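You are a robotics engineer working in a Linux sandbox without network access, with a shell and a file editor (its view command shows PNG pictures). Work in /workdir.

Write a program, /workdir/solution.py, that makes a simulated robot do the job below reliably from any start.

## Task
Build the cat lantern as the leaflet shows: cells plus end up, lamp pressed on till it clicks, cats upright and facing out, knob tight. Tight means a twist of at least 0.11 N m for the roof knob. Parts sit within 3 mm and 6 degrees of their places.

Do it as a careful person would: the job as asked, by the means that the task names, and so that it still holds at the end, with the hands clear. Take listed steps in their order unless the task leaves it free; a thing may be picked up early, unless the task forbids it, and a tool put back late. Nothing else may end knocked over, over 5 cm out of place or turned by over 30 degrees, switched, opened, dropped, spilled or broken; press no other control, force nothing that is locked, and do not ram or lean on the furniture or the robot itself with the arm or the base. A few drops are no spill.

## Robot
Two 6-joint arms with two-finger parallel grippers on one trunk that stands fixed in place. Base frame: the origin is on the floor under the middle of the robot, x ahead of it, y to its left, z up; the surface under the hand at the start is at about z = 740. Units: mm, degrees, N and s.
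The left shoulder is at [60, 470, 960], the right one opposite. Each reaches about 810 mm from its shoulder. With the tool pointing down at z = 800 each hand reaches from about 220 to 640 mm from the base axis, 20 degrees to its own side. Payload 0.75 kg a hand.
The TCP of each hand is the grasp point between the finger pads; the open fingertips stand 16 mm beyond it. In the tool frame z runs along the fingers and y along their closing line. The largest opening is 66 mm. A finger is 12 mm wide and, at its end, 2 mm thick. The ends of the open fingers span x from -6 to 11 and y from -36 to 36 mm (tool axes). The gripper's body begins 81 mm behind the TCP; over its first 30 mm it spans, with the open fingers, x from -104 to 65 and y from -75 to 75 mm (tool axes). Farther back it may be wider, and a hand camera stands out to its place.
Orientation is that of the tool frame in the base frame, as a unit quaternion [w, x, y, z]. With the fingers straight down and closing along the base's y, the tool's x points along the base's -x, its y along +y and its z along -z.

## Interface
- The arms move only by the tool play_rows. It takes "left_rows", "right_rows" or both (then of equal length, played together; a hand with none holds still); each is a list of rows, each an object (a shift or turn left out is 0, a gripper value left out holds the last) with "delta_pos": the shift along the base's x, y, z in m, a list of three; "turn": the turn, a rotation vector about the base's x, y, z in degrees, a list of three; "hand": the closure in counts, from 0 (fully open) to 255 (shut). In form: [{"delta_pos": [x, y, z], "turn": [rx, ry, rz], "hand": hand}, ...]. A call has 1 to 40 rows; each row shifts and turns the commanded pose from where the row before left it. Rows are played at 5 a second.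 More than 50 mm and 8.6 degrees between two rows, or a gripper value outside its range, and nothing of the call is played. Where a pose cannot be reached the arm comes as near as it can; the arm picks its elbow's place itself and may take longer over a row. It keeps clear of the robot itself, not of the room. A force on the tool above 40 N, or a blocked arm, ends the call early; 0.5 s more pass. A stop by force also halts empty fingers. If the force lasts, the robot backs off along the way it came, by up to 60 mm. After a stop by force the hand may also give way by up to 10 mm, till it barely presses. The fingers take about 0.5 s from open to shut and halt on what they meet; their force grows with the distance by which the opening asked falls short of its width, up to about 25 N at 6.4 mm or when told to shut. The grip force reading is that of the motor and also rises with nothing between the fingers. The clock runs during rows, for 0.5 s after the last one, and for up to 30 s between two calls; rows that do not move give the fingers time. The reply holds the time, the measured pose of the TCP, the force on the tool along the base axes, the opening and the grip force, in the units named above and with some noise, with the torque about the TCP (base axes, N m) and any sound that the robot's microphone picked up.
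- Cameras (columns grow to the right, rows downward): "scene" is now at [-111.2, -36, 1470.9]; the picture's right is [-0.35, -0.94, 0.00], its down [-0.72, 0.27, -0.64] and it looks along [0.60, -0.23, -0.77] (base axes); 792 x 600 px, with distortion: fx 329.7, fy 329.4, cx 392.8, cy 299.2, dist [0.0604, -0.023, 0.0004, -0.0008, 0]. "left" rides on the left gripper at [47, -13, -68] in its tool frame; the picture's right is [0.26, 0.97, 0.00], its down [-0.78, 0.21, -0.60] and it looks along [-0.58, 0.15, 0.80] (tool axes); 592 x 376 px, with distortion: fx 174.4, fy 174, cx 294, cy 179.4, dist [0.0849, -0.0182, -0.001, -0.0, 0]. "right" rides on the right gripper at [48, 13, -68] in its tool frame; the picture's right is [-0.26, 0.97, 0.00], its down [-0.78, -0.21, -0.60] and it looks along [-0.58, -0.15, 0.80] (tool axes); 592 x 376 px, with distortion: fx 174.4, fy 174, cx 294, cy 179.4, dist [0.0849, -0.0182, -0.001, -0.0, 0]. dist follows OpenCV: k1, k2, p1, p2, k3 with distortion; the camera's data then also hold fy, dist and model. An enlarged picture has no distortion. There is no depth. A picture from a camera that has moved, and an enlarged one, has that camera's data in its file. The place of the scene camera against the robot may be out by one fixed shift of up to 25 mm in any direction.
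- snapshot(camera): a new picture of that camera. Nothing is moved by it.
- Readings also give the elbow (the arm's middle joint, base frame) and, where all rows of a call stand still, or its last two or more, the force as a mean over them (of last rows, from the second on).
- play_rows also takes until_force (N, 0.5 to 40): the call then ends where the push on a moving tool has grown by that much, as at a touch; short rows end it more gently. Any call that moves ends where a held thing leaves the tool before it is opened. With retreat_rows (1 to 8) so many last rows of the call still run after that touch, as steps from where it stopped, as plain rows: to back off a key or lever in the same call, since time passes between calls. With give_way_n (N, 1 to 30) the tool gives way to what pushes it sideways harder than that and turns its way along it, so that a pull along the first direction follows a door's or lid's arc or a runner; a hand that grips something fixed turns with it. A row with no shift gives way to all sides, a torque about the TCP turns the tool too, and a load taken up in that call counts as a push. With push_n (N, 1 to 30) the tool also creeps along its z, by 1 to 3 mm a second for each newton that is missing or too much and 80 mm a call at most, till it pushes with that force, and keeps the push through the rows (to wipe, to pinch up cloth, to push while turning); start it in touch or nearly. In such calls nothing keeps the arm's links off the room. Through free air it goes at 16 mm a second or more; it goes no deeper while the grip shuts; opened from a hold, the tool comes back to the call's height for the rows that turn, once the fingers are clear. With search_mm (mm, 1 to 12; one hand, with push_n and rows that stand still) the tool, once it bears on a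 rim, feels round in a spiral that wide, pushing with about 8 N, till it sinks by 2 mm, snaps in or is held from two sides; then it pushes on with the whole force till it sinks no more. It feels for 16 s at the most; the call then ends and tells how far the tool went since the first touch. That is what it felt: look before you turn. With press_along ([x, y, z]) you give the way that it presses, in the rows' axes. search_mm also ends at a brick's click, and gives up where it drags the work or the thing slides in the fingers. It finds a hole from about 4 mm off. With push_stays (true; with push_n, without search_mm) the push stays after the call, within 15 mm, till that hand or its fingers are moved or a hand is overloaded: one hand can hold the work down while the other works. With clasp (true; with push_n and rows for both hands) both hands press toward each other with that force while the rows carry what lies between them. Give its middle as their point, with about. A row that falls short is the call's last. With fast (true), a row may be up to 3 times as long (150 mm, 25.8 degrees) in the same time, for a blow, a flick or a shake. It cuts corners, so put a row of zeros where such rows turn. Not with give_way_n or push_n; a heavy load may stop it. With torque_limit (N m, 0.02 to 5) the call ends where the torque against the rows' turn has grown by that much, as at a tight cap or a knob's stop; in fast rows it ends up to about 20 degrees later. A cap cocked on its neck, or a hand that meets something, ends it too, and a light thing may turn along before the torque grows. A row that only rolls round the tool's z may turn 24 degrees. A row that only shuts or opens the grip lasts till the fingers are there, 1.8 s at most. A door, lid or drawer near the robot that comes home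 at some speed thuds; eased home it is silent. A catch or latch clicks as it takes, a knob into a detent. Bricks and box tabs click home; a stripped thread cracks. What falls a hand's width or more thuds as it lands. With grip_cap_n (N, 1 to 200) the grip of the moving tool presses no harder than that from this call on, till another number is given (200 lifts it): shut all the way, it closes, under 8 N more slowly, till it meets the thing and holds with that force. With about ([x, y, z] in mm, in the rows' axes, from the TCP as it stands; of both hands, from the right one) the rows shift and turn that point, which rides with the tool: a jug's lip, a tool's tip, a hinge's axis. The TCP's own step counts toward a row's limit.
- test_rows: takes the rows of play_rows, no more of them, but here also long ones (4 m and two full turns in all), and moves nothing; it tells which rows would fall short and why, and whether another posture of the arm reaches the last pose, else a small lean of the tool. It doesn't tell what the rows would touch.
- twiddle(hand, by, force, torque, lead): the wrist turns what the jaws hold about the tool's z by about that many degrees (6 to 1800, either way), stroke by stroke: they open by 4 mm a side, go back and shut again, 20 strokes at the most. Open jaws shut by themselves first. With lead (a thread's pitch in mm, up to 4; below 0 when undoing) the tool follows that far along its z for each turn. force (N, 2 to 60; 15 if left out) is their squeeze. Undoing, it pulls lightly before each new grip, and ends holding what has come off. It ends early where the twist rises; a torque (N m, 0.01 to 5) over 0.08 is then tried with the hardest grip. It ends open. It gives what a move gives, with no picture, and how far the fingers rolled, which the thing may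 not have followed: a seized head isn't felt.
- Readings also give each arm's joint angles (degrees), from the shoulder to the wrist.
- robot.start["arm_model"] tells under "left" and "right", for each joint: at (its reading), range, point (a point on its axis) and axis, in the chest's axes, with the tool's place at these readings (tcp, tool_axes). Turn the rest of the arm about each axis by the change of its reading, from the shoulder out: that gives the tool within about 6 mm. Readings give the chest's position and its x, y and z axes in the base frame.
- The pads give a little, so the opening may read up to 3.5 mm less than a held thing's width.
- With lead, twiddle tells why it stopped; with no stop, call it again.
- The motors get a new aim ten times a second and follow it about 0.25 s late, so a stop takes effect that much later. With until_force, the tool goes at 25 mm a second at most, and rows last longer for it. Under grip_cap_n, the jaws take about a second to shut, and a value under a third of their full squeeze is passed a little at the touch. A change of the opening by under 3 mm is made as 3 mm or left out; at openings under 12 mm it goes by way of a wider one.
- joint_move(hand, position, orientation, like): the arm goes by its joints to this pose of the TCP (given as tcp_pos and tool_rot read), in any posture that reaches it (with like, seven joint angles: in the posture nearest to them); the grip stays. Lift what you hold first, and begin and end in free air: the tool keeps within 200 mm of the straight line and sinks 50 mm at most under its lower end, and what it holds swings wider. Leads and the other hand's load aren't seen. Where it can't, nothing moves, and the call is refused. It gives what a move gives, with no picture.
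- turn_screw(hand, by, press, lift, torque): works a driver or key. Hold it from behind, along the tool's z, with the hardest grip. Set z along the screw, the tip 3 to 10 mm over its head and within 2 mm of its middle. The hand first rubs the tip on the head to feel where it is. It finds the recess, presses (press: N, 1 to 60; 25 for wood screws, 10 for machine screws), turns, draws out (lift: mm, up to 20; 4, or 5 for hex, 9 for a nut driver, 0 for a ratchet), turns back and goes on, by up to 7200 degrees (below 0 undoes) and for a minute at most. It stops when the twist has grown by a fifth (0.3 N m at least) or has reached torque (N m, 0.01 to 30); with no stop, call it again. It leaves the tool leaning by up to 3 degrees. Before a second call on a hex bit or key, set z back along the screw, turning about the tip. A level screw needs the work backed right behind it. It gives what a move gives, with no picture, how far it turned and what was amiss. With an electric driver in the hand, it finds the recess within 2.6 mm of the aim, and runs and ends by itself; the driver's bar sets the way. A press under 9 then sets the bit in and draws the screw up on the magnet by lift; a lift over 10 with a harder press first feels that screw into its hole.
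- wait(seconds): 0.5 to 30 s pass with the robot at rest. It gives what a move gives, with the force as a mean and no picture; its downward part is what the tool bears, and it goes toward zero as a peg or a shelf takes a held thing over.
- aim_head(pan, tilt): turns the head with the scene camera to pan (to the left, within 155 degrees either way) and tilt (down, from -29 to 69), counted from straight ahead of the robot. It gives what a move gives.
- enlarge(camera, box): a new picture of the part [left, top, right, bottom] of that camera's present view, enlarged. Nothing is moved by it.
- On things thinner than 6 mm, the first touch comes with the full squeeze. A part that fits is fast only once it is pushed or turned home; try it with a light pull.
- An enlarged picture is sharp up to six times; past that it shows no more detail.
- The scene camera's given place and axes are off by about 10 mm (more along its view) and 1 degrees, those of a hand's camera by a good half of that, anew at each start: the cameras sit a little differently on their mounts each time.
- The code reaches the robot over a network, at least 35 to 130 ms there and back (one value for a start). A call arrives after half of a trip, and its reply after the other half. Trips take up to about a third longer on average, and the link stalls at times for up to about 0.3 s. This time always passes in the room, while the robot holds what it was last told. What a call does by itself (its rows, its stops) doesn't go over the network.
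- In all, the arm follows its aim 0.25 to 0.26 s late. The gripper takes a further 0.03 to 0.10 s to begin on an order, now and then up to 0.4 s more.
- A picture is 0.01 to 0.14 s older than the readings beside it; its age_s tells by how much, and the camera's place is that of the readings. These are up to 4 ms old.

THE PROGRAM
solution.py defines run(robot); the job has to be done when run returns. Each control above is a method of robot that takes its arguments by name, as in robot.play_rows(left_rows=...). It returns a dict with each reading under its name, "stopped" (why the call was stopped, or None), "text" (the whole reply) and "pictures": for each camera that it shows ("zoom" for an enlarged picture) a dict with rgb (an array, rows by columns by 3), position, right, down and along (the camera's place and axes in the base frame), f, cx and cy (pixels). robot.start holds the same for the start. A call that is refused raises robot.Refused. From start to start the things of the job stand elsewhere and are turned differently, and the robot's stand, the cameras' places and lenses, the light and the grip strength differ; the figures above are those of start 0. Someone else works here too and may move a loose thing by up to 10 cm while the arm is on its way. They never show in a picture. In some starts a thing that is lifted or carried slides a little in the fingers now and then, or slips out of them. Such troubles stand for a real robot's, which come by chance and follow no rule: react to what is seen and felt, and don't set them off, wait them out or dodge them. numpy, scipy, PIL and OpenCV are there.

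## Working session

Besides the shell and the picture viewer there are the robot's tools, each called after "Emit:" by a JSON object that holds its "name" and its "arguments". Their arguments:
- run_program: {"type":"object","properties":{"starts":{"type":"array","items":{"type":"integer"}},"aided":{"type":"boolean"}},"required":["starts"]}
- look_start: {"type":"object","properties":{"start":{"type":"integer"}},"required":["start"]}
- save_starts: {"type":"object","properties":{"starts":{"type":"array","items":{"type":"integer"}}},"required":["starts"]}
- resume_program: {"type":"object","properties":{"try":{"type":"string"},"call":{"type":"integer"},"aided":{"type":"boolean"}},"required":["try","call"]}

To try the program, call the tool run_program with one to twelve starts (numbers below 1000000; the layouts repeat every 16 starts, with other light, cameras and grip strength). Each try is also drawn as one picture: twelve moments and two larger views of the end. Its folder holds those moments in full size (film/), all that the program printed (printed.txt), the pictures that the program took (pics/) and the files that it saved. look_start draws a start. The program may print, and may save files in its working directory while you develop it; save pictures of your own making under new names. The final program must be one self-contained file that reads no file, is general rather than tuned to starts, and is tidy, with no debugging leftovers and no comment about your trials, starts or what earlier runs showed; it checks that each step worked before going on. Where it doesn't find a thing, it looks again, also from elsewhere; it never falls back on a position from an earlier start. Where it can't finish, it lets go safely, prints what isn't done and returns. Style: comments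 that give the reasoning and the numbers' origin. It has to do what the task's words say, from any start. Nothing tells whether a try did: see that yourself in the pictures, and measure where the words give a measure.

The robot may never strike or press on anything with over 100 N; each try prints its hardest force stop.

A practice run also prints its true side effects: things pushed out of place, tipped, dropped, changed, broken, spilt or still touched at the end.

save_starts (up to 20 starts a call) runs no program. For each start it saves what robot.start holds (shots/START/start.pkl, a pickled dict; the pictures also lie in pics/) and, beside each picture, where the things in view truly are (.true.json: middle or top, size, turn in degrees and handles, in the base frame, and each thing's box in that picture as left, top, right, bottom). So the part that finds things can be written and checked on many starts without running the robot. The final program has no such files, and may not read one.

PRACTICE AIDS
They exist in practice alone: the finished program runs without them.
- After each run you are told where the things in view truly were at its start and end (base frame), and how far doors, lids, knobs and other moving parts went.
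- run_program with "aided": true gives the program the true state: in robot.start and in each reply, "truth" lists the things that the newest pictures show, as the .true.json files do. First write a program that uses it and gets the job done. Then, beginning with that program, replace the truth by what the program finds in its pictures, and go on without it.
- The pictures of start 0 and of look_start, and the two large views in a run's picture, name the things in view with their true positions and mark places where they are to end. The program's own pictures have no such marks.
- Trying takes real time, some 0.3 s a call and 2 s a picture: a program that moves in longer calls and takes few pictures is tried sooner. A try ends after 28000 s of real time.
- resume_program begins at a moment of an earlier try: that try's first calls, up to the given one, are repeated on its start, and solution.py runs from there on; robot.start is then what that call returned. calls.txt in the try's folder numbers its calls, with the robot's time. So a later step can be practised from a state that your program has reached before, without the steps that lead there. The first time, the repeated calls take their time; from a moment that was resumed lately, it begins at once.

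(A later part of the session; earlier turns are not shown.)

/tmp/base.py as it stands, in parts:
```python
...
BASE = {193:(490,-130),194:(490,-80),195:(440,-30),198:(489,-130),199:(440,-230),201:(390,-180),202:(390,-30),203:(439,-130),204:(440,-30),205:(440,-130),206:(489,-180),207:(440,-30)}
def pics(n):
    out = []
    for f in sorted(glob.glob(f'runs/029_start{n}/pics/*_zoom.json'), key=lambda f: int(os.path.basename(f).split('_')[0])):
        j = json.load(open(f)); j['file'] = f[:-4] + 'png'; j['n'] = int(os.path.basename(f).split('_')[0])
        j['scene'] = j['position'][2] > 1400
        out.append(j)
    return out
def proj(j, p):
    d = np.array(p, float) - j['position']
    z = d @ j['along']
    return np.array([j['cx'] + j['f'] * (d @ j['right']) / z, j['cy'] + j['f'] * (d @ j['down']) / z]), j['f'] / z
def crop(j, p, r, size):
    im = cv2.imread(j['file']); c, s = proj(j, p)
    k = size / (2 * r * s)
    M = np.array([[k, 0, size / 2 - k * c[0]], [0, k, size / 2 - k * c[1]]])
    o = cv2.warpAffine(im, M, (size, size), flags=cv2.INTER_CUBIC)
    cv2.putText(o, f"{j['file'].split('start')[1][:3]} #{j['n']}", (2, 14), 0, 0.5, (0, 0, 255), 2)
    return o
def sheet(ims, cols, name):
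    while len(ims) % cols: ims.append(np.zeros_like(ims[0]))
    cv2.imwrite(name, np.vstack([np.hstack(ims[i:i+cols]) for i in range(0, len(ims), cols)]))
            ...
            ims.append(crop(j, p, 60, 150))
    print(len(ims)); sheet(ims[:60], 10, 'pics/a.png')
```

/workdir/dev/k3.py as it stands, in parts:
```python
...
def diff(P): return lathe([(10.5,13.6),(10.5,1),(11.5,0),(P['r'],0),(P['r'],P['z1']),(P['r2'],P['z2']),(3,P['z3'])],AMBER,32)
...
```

View /workdir/pics/cells0.png

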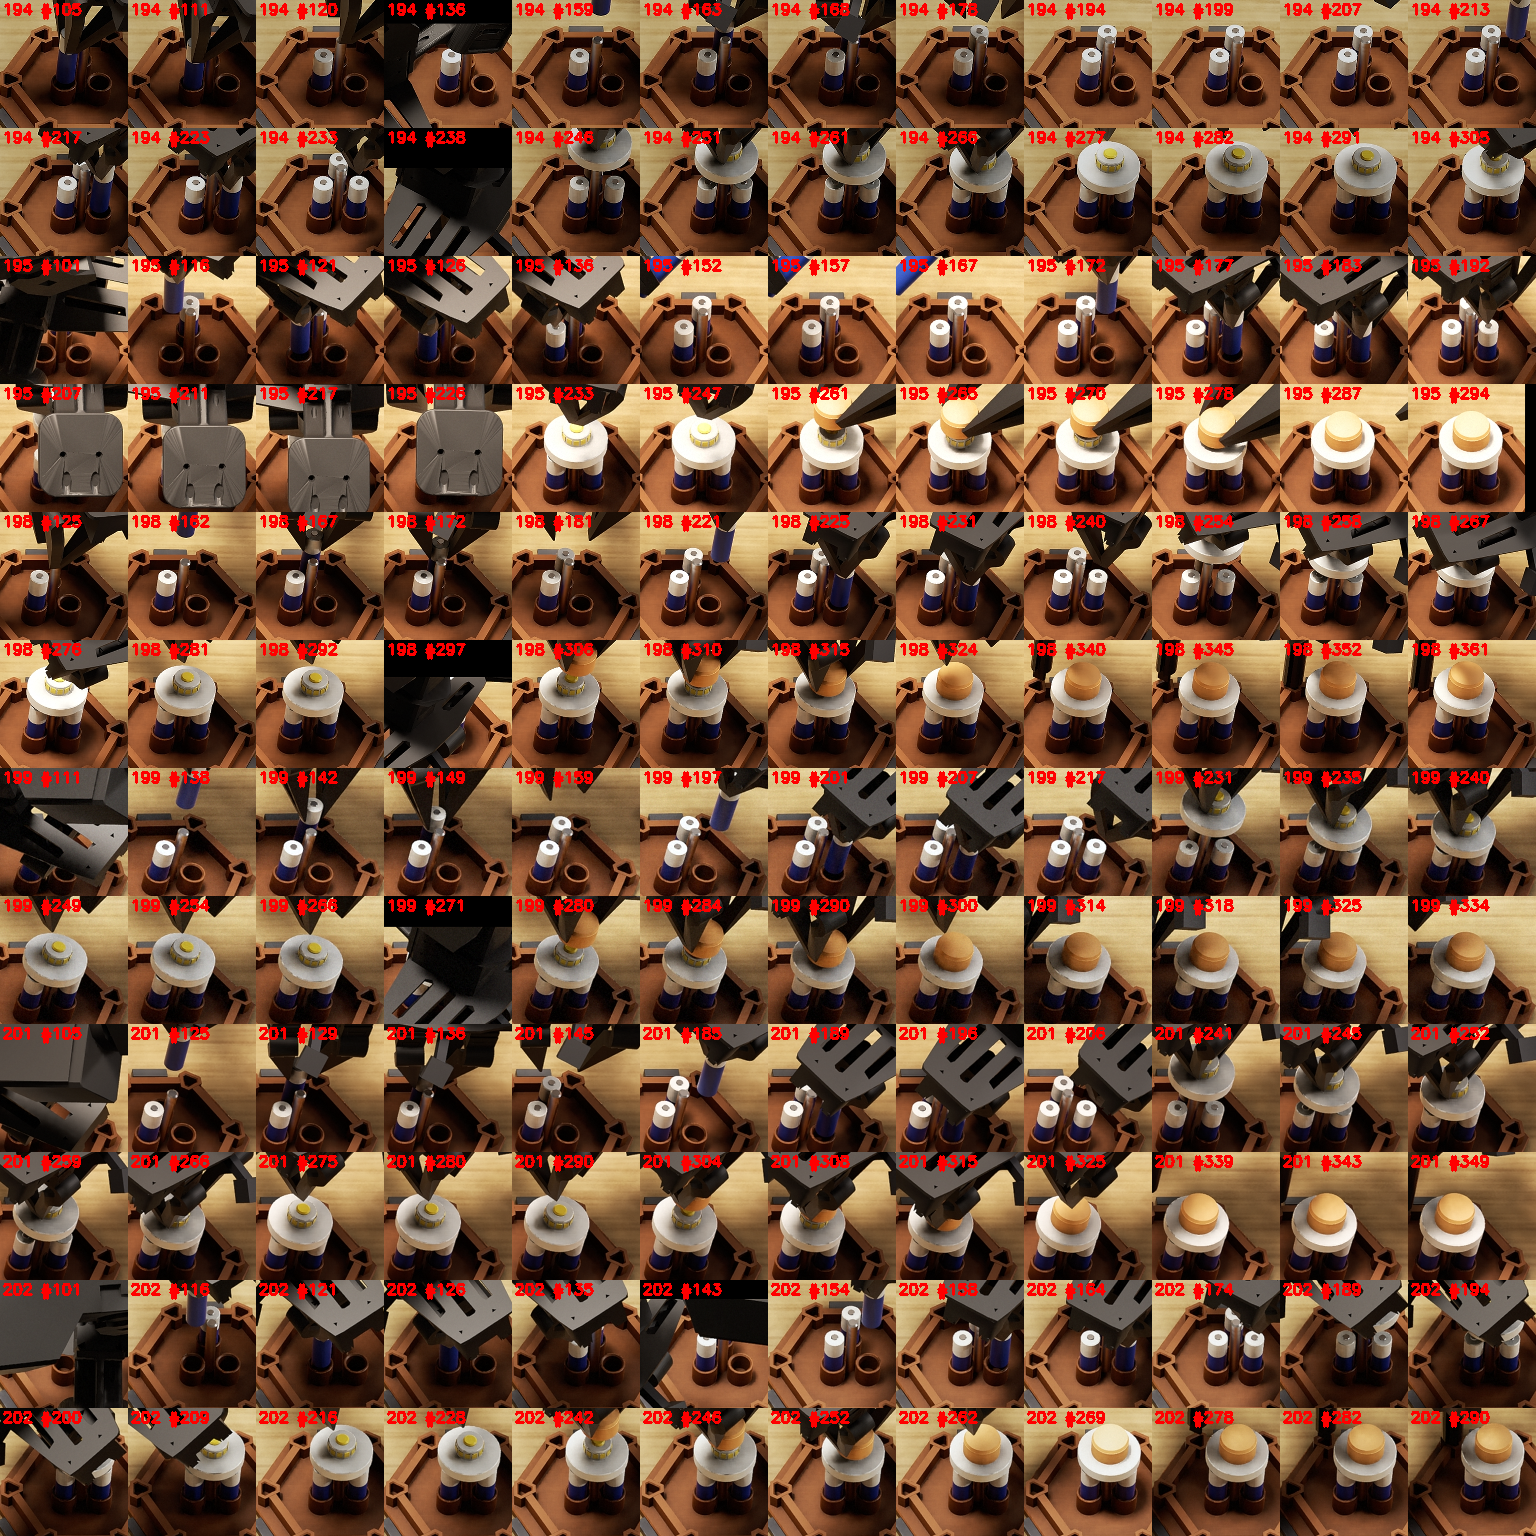

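View /workdir/pics/cells1.png

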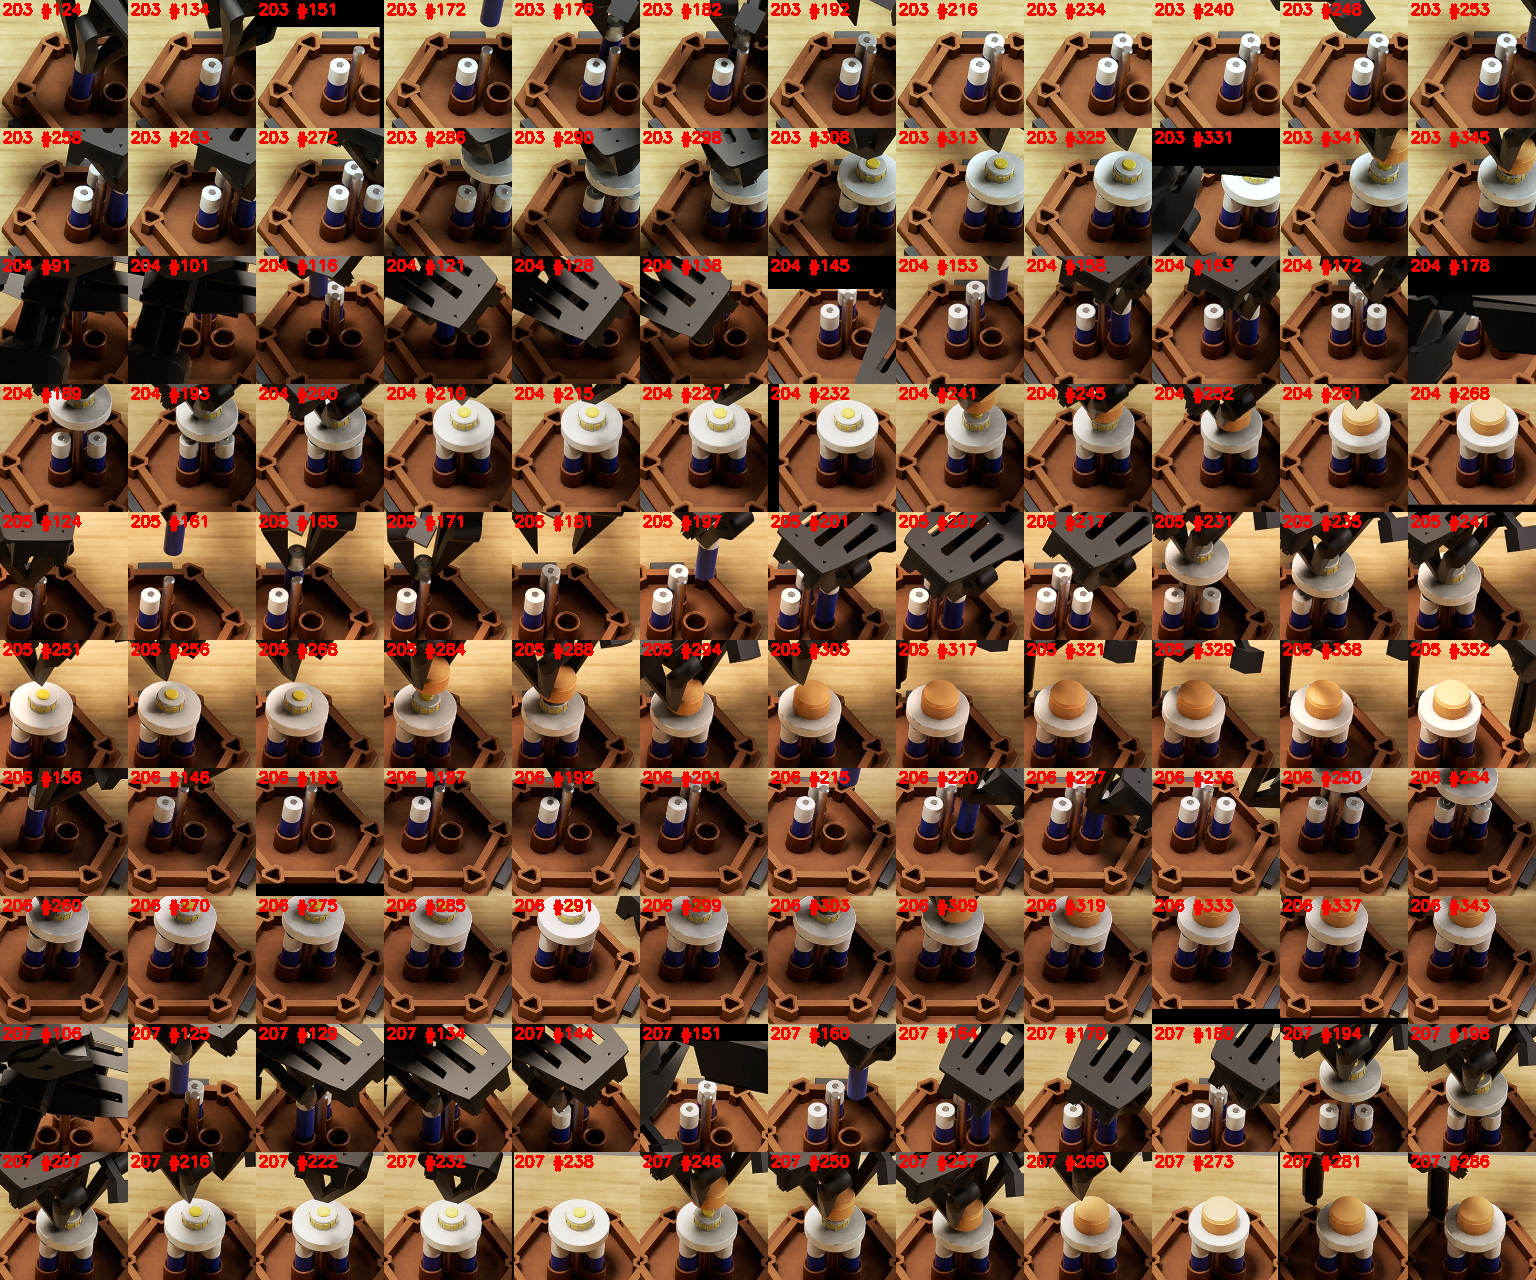

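```bash
cd /workdir && sed -n 1383,1398p solution.py; sed -n 1577,1724p solution.py; sed -n 753,759p solution.py; sed -n 869,886p solution.py
```

```text
    def look(self, arm, points=None, most=6):
        """A picture from an arm's camera, or the scene camera, enlarged on these points."""
        name, camera = (arm.side, arm.camera) if arm else ('scene', self.eye)
        lens = self.robot.start['pictures'][name]
        size = np.array(lens['rgb'].shape[1::-1])
        middle, half = size / 2, size / 2
        if points is not None:
            seen = carry(inv(camera.place()), points)
            flat = np.clip(seen[:, :2] / np.maximum(seen[:, 2:], 1), -2, 2)
            pixels = flat * (1 + lens['dist'][0] * (flat ** 2).sum(1, keepdims=True)) * lens['f']
            pixels = np.clip(pixels + [lens['cx'], lens['cy']], 0, size)
            half = half * np.clip(((np.ptp(pixels, axis=0) + 12) / size).max(), 1 / most, 1)
            middle = np.clip((pixels.min(0) + pixels.max(0)) / 2, half, size - half)
        reply = self.robot.enlarge(camera=name, box=np.round(np.r_[middle - half, middle + half]).astype(int).tolist())
        return View(reply['pictures']['zoom'], camera)

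    def follow_board(self):
        """The board slides under a sideways push of some newtons; then all else moves against it."""
        view = self.look(None, around(0 * Z, (BOARD_X, BOARD_Y, 0)))
        room = Frame(np.eye(4))
        view.camera = Frame(self.eye.T, parent=room)
        for shift, far in ((1.5, False), (12, False), (5, True)):
            room.T, room.cov = np.eye(4), spread((shift, shift, 0.02), (0.002, 0.002, shift / 6))
            if far:
                room.T = board_offsets(view, [self.board, self.base], self.covers(), 120, range(-30, 31, 3))[0]
            agree = fit([view], [self.board, self.base], [room], self.solids())[0]
            if agree > 0.5:
                break
        moved = norm(change_of(np.eye(4), room.T) * [1, 1, 0, 0, 0, BOARD_Y * RAD])
        if agree > 0.5 and moved > 0.7:
            for arm in self.arms:
                arm.shift(room.T)
            beside = [p for p in self.parts if p.parent is None and (np.abs(p.middle()[:2]) > [BOARD_X, BOARD_Y]).any()]
            for thing in [self.eye, self.deck, self.leaflet, *beside]:
                thing.T = room.T @ thing.T

    def overview(self):
        """Enlarged pictures of the whole table from the scene camera, whose pose they refine."""
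        for arm in self.arms:
            self.rest(arm)
            # Wide open, the fingers hide least from the hand's camera.
            if arm.width < WIDEST - 2:
                arm.grip(WIDEST)
        if self.surveyed:
            self.follow_board()
        self.surveyed = True
        views = [self.look(None, around((x, y, 0), (120, 165, 0))).freeze(self.covers())
                 for x in (-125, 85) for y in (-330, 0, 330)]
        for _ in range(2):
            self.eye.cov = transfer(self.eye.T) @ spread(1.5, 0.5) @ transfer(self.eye.T).T
            fit(views, [self.board, self.base, *self.parts], [self.eye], [], wide=False)
        return views

    def go_to_see(self, arm, point, eyes):
        """Takes an arm's camera to the first of these places that it reaches; returns whether there is one."""
        q = self.vantage(arm, point, eyes)
        if q is not None:
            with suppress(Trouble):
                self.rest(self.other(arm))
                self.travel(arm, q)
                return True
        return False

    def close_in(self, part):
        """Takes a camera near a part, aslant, on a side where little hides it.  Returns its arm, if one gets there."""
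        room, points, middle = Room(self.known()), carry(part.T, part.points[::7]), part.middle()

        def hidden(eye):
            lines = points + np.linspace(0.02, 1, 60)[:, None, None] * (eye - points)
            return round((room.height(lines) > lines[..., 2]).any(0).mean(), 1)

        eyes = sorted((middle + (110 + part.shape.radius) * unit(heading(azimuth) + Z * slope)
                       for slope in (1, 2) for azimuth in range(0, 360, 30)), key=hidden)
        arms = sorted(self.arms, key=lambda arm: norm(arm.stand[:3, 3] - middle))
        return next((arm for arm in arms if self.go_to_see(arm, middle, eyes)), None)

    def near_view(self, arm, point, size):
        """A view round a point from an arm's camera, kept for searching."""
        view = self.look(arm, around(point, size), most=3)
        self.locate_tool(arm, view)
        return note_light(view.freeze(self.covers()), self.board, self.known())

    def views_from_above(self, points):
        """Views of these points of the table, each taken by the nearer arm."""
        views = []
        for arm in self.arms:
            for point in (np.array([x, y, 10]) for x, y in points if (y > 50) == (arm.sign > 0)):
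                home = unit((arm.stand[:3, 3] - point) * [1, 1, 0])
                if self.go_to_see(arm, point, [point + Z * 220 + home * k for k in (0, 50, 100, 160)]):
                    views.append(self.near_view(arm, point, (125, 125, 20)))
        return views

    def search(self, wanted, hints):
        """Looks for parts of the wanted kinds, first at the hints.  Returns those found, and strikes them off."""
        found, doubtful, checked = [], [], []
        points = [(x, y) for x, ys in ((-150, (-300, -70, 140, 350)), (90, (-300, -70, 140, 300, 420))) for y in ys]
        for hint in hints:
            hint.cov = doubt_at(hint, 1.5, (2, 2, 6))
        if hints:
            points.sort(key=lambda point: norm(point - hints[0].middle()[:2]))
        elsewhere = [(x, y) for x in (-190, -30, 140) for y in (-400, -185, 35, 245, 450)]
        tiles = [note_light(view, self.board, self.known()) for view in self.overview()]
        views = list(tiles)

        def is_new(part, others):
            return part.kind in wanted and not any(overlap(part, other) for other in others)

        def take(searched, least, hints):
            """Accepts the guesses that rate over least, and keeps weaker ones for a second look."""
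            room = Room([thing for thing in self.known() if thing not in found])
            for seen, part in identify(wanted, searched, views, self.known(), room, hints) if wanted else []:
                if seen > least and is_new(part, self.parts):
                    wanted.remove(part.kind)
                    self.parts.append(part)
                    found.append(part)
                elif seen > 0.2:
                    doubtful.append((seen, part))

        # Stray edges of like colour can bear out nearly half of an outline, so a sure find needs more than that.
        for batch in (points[:2], points[2:], elsewhere) if hints else (points, elsewhere):
            above = self.views_from_above(batch) if wanted else []
            views += above
            for k, searched in enumerate([tiles] + [[view] for view in above]):
                take(searched, 0.56, () if k else hints)
            most = len(checked) + 2 + 2 * len(wanted)
            for seen, part in sorted(doubtful, key=lambda guess: -guess[0]):
                if len(checked) < most and is_new(part, self.parts + [c for c in checked if c.kind is part.kind]):
                    checked.append(part)
                    arm = self.close_in(part)
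                    near = [self.near_view(arm, part.middle(), 30 + part.shape.radius)] if arm else []
                    views += near
                    take(near, 0.5, [part])
        take(views, 0.42, [*hints, *checked])
        return found

    def find(self, kinds, hints=()):
        """Finds a part for each of these kinds.  hints are parts in poses where one may well be."""
        wanted, found = list(kinds), []
        # A thing that is moved during a search shows in two places, and is only found by the next.
        for _ in range(2):
            found += self.search(wanted, hints)
            if not wanted:
                return found
        raise Trouble(f'a {wanted[0].name} is nowhere to be seen')

    def measure(self, arm, part, guesses, bearers=(), focus=None):
        """Measures a part against an arm's tool; returns whether it is made out.

        guesses are poses with their covariances, the likeliest first; a later one has to fit clearly
        better.  The hand's camera gives the finest measure across its view, and the scene camera the depth.
        """
        part.T = guesses[0][0]
        wide = self.look(arm, around(part.middle(), 110), most=1.6)
        if not self.locate_tool(arm, wide):
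            self.follow_board()
            self.locate_tool(arm, wide)
        points = np.concatenate([carry(part.place() @ inv(part.T) @ T, part.points[::5]) for T, _ in guesses])
        views = [self.look(None, points), self.look(arm, np.r_[points, around(part.middle(), 20)], most=5)]
        if focus is not None:
            views.append(self.look(arm, focus, most=5))
        # The scene camera's pose was found on the board, and holds less well high over it.
        eye = views[0].camera = Frame(self.eye.T, spread(0.3 + max(part.middle()[2], 0) / 300, 0.001))
        solids, weights = self.solids(), [0.5, 1, 1][:len(views)]

    def update(self):
        self.tool.T = self.tool_at(self.q)
        self.camera.T = nudged(self.lens, self.errors[12:])
        for finger, way in zip(self.fingers, (1, -1)):
            finger.T = at(y=way * self.width / 2)
        self.forearm.T = self.tool.T @ self.wrist(self.q)

    def send(self, poses, **stops):
        """Plays rows that take the commanded pose through these poses of the shoulder's frame."""
        rows = []
        for T in poses:
            shift, swing = T[:3, 3] - self.sent[:3, 3], turn_of(T @ inv(self.sent))
            count = int(max(norm(shift) / 49, norm(swing) / 8.5)) + 1
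            rows += [{'delta_pos': (shift / count / 1000).tolist(), 'turn': (swing / count).tolist()}] * count
            self.sent = T
        for start in range(0, len(rows), 40):
            reply = self.robot.play_rows(**{self.side + '_rows': rows[start:start + 40]}, **stops)
            self.read(reply)
            # A row that falls short ends the call too, but only the text says so.
            reply['stopped'] = reply['stopped'] or 'out of reach' in reply['text']
            if reply['stopped']:
                self.lose_track()
                break
        return reply
```

```bash
cd /workdir && cat > /tmp/ov.py <<'EOF'
import sys; sys.path.insert(0, '/tmp')
from base import *
for n in BASE:
    P = pics(n); runs = []; k = 0
    while k < len(P):
        m = k
        while m + 1 < len(P) and P[m]['scene'] and P[m+1]['scene'] and P[m+1]['n'] == P[m]['n'] + 1: m += 1
        if m - k >= 5: runs.append((P[k]['n'], m - k + 1))
        k = m + 1
    print(n, 'overviews at picture', runs, 'of', P[-1]['n'])
EOF
python /tmp/ov.py
```

```text
193 overviews at picture [(41, 6)] of 1139
194 overviews at picture [(37, 6)] of 1289
195 overviews at picture [] of 1163
198 overviews at picture [(39, 6), (982, 7)] of 1190
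199 overviews at picture [(41, 6)] of 1005
201 overviews at picture [(36, 6), (879, 7)] of 1081
202 overviews at picture [] of 963
203 overviews at picture [(41, 6), (211, 7)] of 1152
204 overviews at picture [(37, 6)] of 1161
205 overviews at picture [(37, 6)] of 1052
206 overviews at picture [(41, 6)] of 1112
207 overviews at picture [] of 1174
```

```bash
cd /workdir && cat > /tmp/ov2.py <<'EOF'
import sys; sys.path.insert(0, '/tmp')
from base import *
for n in (195, 193):
    print(n, ' '.join(f"{j['n']}{'S' if j['scene'] else 'h'}" for j in pics(n)[:48]))
EOF
python /tmp/ov2.py; head -48 runs/029_start195/calls.txt | awk '{printf "%s:%s ", $1, substr($4,1,1)}'; echo; ls runs/029_start195/pics | sort -n | head -70 | tr '\n' ' '
```

```text
195 5S 8h 11h 13h 16h 18h 22h 25h 28h 31h 34h 36S 37S 39S 40S 41S 42S 44h 47h 49h 52h 56h 59h 61h 64h 66h 70h 71S 72h 80h 81S 82h 84h 85S 86h 87h 90h 91S 92h 94h 99S 100h 101S 102h 106h 107S 108h 115h
193 5S 8h 11h 13h 16h 18h 23h 26h 29h 32h 35h 38h 41S 42S 43S 44S 45S 46S 48h 51h 53h 56h 60h 62h 65h 67h 69h 73h 78h 79S 80h 82h 83S 84h 91h 92S 93h 103h 104S 105h 116h 117S 118h 121h 122S 123h 124h 126h
1:p 2:p 3:a 4:e 5:p 6:e 7:p 8:e 9:p 10:e 11:p 12:e 13:p 14:e 15:p 16:p 17:e 18:p 19:e 20:p 21:e 22:p 23:e 24:p 25:e 26:p 27:e 28:e 29:e 30:e 31:e 32:e 33:p 34:e 35:p 36:e 37:p 38:e 39:p 40:e 41:p 42:p 43:e 44:p 45:e 46:p 47:e 48:p 
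000_left.json 000_left.png 000_right.json 000_right.png 000_scene.json 000_scene.png 005_zoom.json 005_zoom.png 008_zoom.json 008_zoom.png 011_zoom.json 011_zoom.png 013_zoom.json 013_zoom.png 016_zoom.json 016_zoom.png 018_zoom.json 018_zoom.png 022_zoom.json 022_zoom.png 025_zoom.json 025_zoom.png 028_zoom.json 028_zoom.png 031_zoom.json 031_zoom.png 034_zoom.json 034_zoom.png 036_zoom.json 036_zoom.png 037_zoom.json 037_zoom.png 039_zoom.json 039_zoom.png 040_zoom.json 040_zoom.png 041_zoom.json 041_zoom.png 042_zoom.json 042_zoom.png 044_zoom.json 044_zoom.png 047_zoom.json 047_zoom.png 049_zoom.json 049_zoom.png 052_zoom.json 052_zoom.png 056_zoom.json 056_zoom.png 059_zoom.json 059_zoom.png 061_zoom.json 061_zoom.png 064_zoom.json 064_zoom.png 066_zoom.json 066_zoom.png 070_zoom.json 070_zoom.png 071_zoom.json 071_zoom.png 072_zoom.json 072_zoom.png 080_zoom.json 080_zoom.png 081_zoom.json 081_zoom.png 082_zoom.json 082_zoom.png 
```

```bash
cd /workdir && sed -i "s/ and P\[m+1\]\['n'\] == P\[m\]\['n'\] + 1//" /tmp/ov.py && python /tmp/ov.py && cat > /tmp/seq.py <<'EOF'
import sys; sys.path.insert(0, '/tmp')
from base import *
n, a, b = map(int, sys.argv[1:4]); cols = int(sys.argv[4]) if len(sys.argv) > 4 else 6
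ims = []
for j in pics(n):
    if a <= j['n'] <= b:
        im = cv2.imread(j['file']); s = min(250 / im.shape[1], 180 / im.shape[0])
        im = cv2.resize(im, None, fx=s, fy=s, interpolation=cv2.INTER_AREA)
        c = np.zeros((180, 250, 3), np.uint8); c[:im.shape[0], :im.shape[1]] = im
        cv2.putText(c, f"{n} #{j['n']}", (2, 14), 0, 0.5, (0, 0, 255), 2); ims.append(c)
sheet(ims, cols, sys.argv[5] if len(sys.argv) > 5 else 'pics/a.png')
EOF
python /tmp/seq.py 198 955 1005 6 pics/a.png; python /tmp/seq.py 201 850 900 6 pics/b.png; python /tmp/seq.py 203 188 236 6 pics/c.png
```

```text
193 overviews at picture [(41, 6)] of 1139
194 overviews at picture [(37, 6)] of 1289
195 overviews at picture [(36, 6)] of 1163
198 overviews at picture [(39, 6), (982, 7)] of 1190
199 overviews at picture [(41, 6)] of 1005
201 overviews at picture [(36, 6), (879, 7)] of 1081
202 overviews at picture [(36, 6)] of 963
203 overviews at picture [(41, 6), (211, 7)] of 1152
204 overviews at picture [(37, 6)] of 1161
205 overviews at picture [(37, 6)] of 1052
206 overviews at picture [(41, 6)] of 1112
207 overviews at picture [(39, 6)] of 1174
```

View /workdir/pics/a.png

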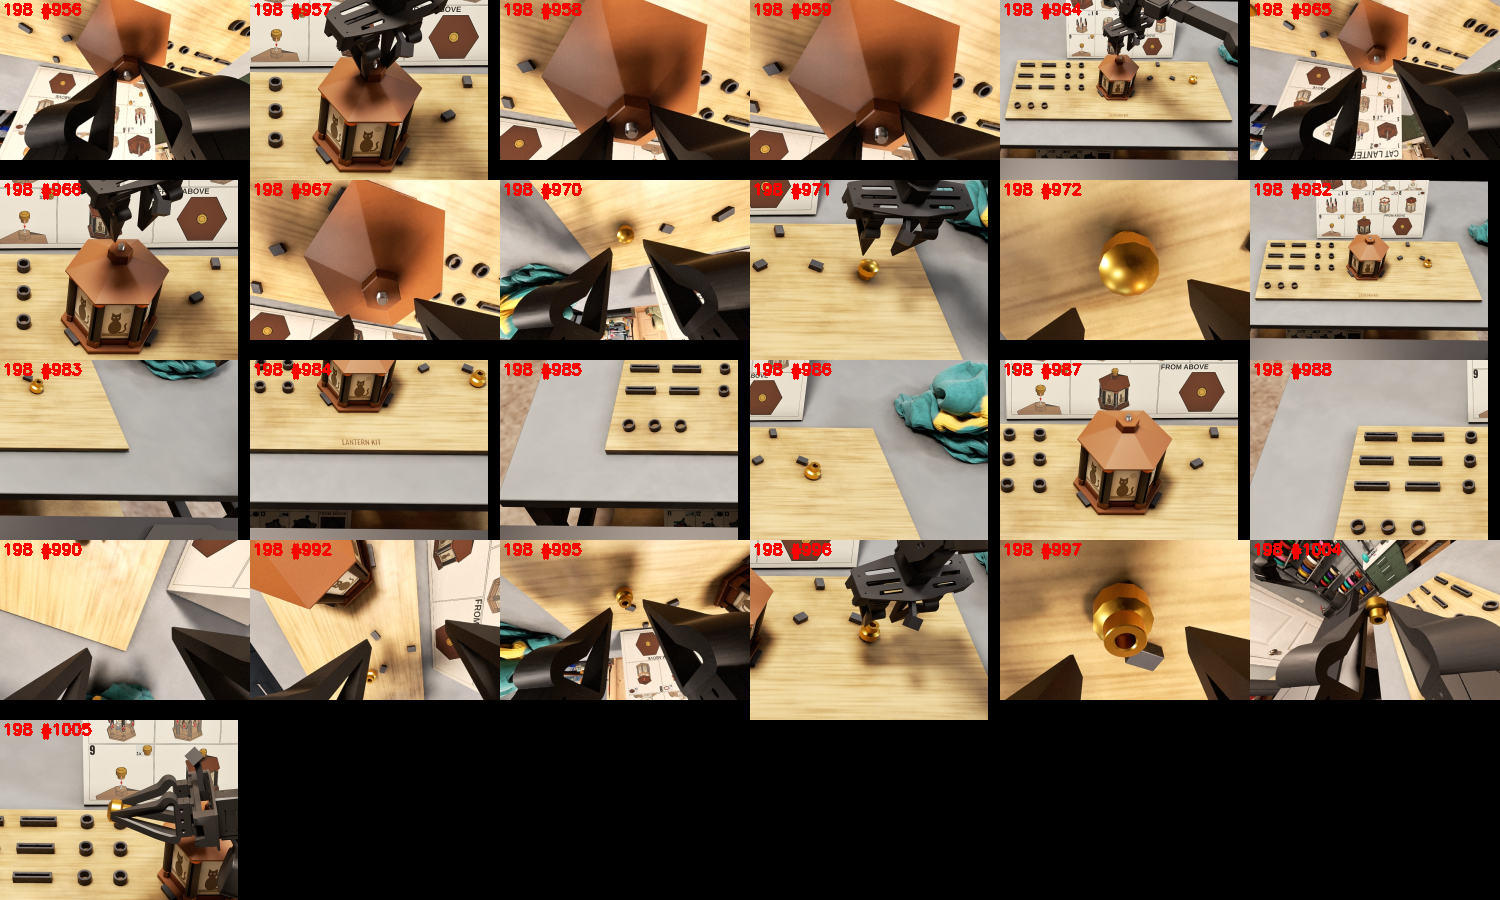

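View /workdir/pics/b.png

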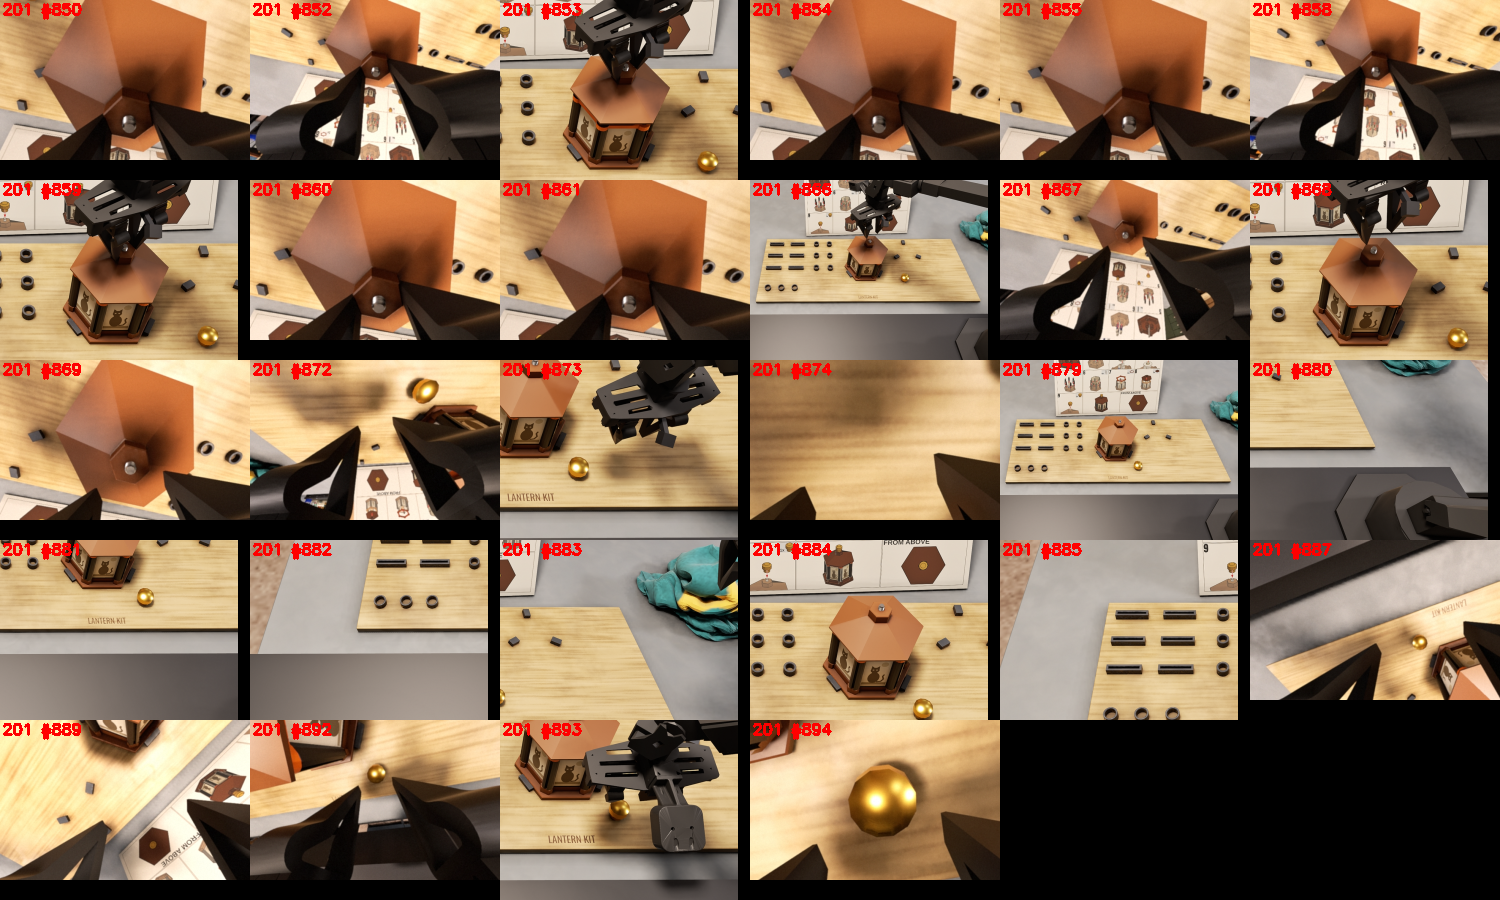

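View /workdir/pics/c.png

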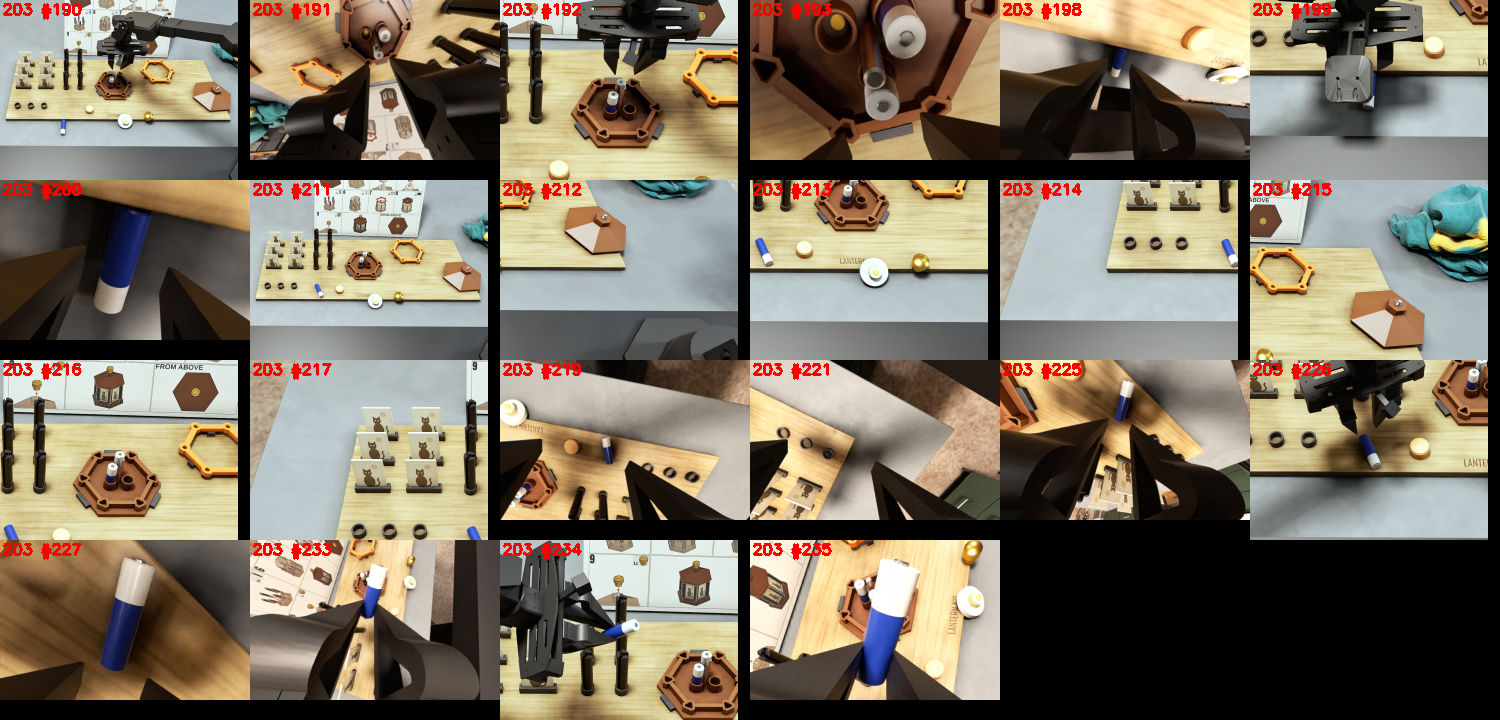

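```bash
cd /workdir && cat > /tmp/wide.py <<'EOF'
import sys; sys.path.insert(0, '/tmp')
from base import *
n = int(sys.argv[1]); ims = []
for j in pics(n):
    if j['scene'] and j['f'] < 1100:
        im = cv2.imread(j['file']); h, w = im.shape[:2]
        im = cv2.resize(im[int(h*.2):int(h*.85)], (300, 148), interpolation=cv2.INTER_AREA)
        cv2.putText(im, f"{n} #{j['n']}", (2, 14), 0, 0.5, (0, 0, 255), 2); ims.append(im)
sheet(ims, 5, 'pics/a.png')
EOF
python /tmp/wide.py 201
cat > /tmp/pan.py <<'EOF'
import sys; sys.path.insert(0, '/tmp')
from base import *
ims = []
for n in BASE:
    p = (*BASE[n], 825); row = []
    for j in pics(n):
        c, s = proj(j, p)
        if j['scene'] and s > 1.2 and 100 < c[0] < 690 and 100 < c[1] < 500: row.append(j)
    # the first picture with the orange top frame over the lantern
    def orange(j):
        h = cv2.cvtColor(crop(j, (*BASE[n], 850), 60, 120), cv2.COLOR_BGR2HSV).astype(int)
        return ((h[..., 0] > 9) & (h[..., 0] < 22) & (h[..., 1] > 190) & (h[..., 2] > 170))[20:].mean()
    late = [j for j in row if j['n'] > 0.55 * row[-1]['n']]
    sc = [orange(j) for j in late]
    k = int(np.argmax(sc))
    ims += [crop(j, p, 85, 250) for j in (late[max(k-1, 0)], late[k], late[min(k+1, len(late)-1)])]
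sheet(ims, 6, 'pics/b.png')
EOF
python /tmp/pan.py
```

```text
(no output)
```

View /workdir/pics/a.png

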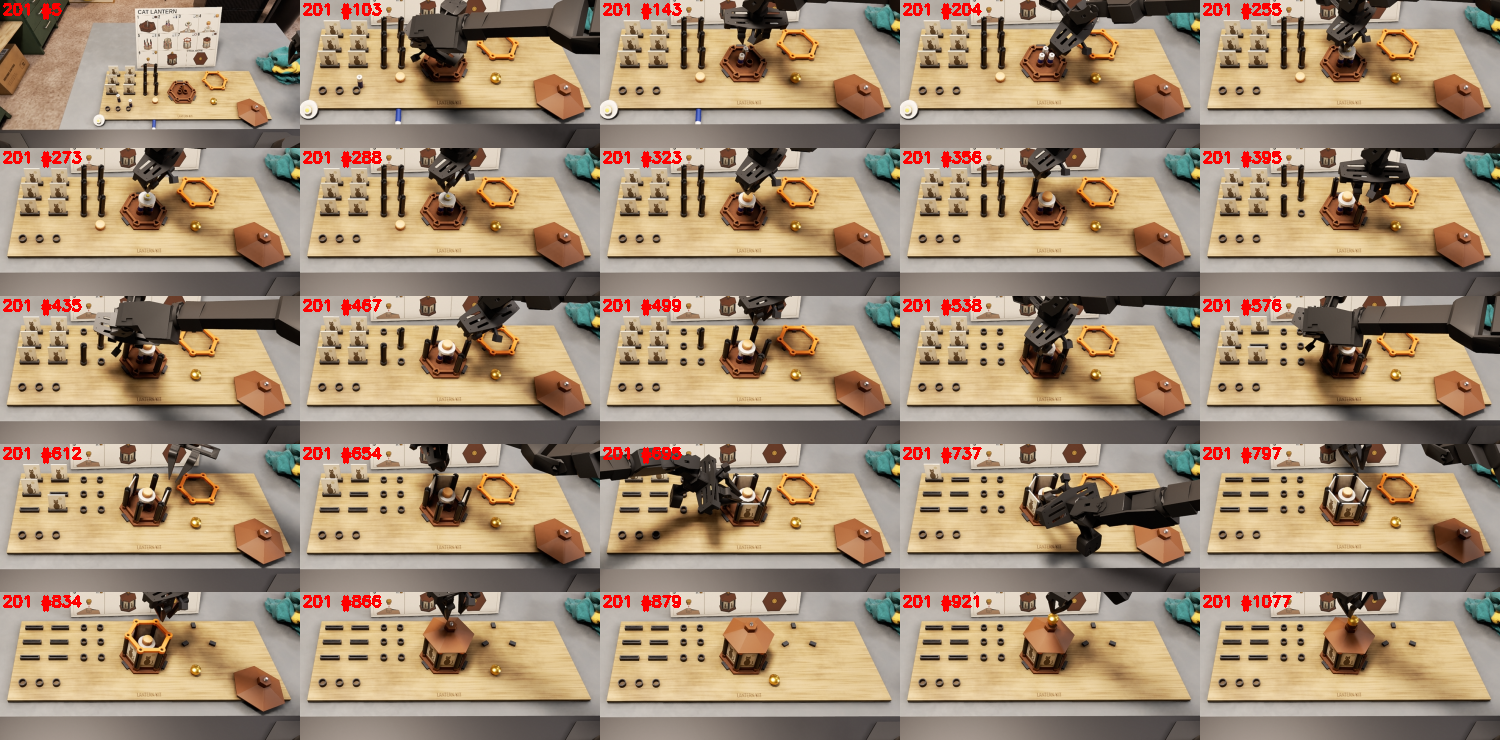

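View /workdir/pics/b.png

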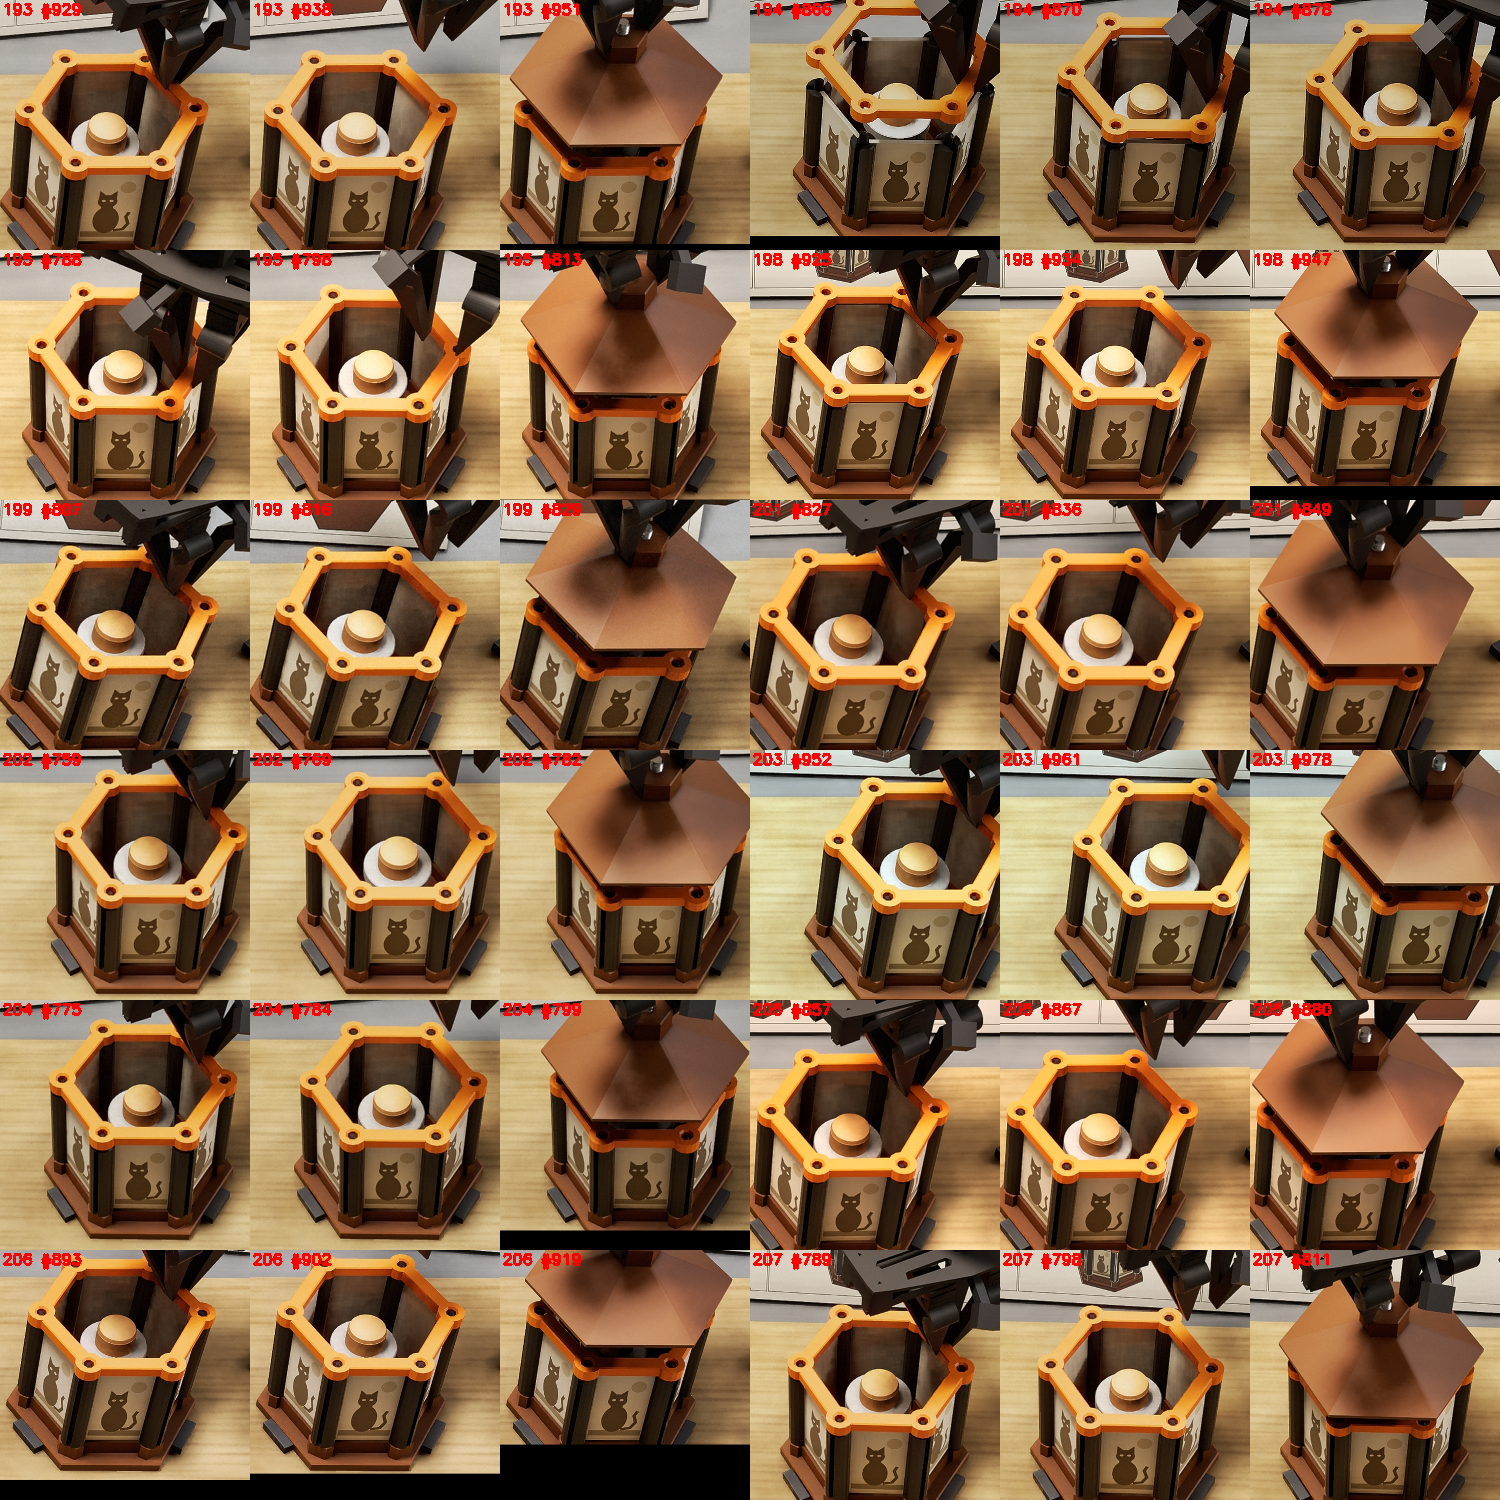

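```bash
cd /workdir && cat > /tmp/click.py <<'EOF'
import sys; sys.path.insert(0, '/tmp')
from base import *
# scene close-up taken just before the fingertips press on the lamp, read off the sheets above
BEFORE = {193:288,194:282,195:233,198:281,199:254,201:280,202:216,203:313,204:215,205:256,206:275,207:222}
ims = []
for n in BASE:
    P = pics(n); calls = [l.split() for l in open(f'runs/029_start{n}/calls.txt')]
    e = [i for i, c in enumerate(calls) if c[3] == 'enlarge']
    assert len(e) == len(P)
    k = next(i for i, j in enumerate(P) if j['n'] == BEFORE[n]) + 1
    between = calls[e[k]:e[k+1]]
    dt = np.diff([float(c[1]) for c in between]).round(1)
    print(n, 'moves', len(dt), '-> presses', len(dt) - 3, 'last force', 16 + 4 * (len(dt) - 4), dt.tolist())
    j = [j for j in P if j['scene']][-1]
    im = cv2.imread(j['file']); h = cv2.cvtColor(im, cv2.COLOR_BGR2HSV)
    c, s = proj(j, (*BASE[n], 908))
    ims.append(crop(j, (*BASE[n], 902), 42, 250))
sheet(ims, 6, 'pics/a.png')
EOF
python /tmp/click.py
```

```text
193 moves 6 -> presses 3 last force 24 [2.6, 2.1, 2.0, 1.9, 2.0, 2.5]
194 moves 5 -> presses 2 last force 20 [2.4, 2.4, 1.9, 2.0, 2.4]
195 moves 9 -> presses 6 last force 36 [2.3, 2.2, 2.0, 2.0, 2.1, 2.0, 2.2, 2.3, 2.5]
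198 moves 6 -> presses 3 last force 24 [2.7, 2.2, 2.0, 2.2, 2.1, 2.4]
199 moves 7 -> presses 4 last force 28 [2.6, 2.3, 2.0, 2.0, 2.1, 2.0, 2.6]
201 moves 5 -> presses 2 last force 20 [2.7, 2.4, 2.0, 2.0, 2.8]
202 moves 7 -> presses 4 last force 28 [2.6, 2.2, 2.0, 2.1, 2.0, 2.0, 2.5]
203 moves 8 -> presses 5 last force 32 [2.6, 2.2, 2.0, 2.0, 2.0, 2.0, 2.0, 2.6]
204 moves 7 -> presses 4 last force 28 [2.6, 2.2, 2.0, 1.9, 2.0, 2.0, 2.8]
205 moves 7 -> presses 4 last force 28 [2.5, 2.2, 2.0, 2.0, 2.0, 1.9, 2.6]
206 moves 6 -> presses 3 last force 24 [2.6, 2.2, 2.0, 2.0, 2.0, 2.6]
207 moves 6 -> presses 3 last force 24 [2.6, 2.1, 2.0, 2.0, 2.4, 2.4]
```

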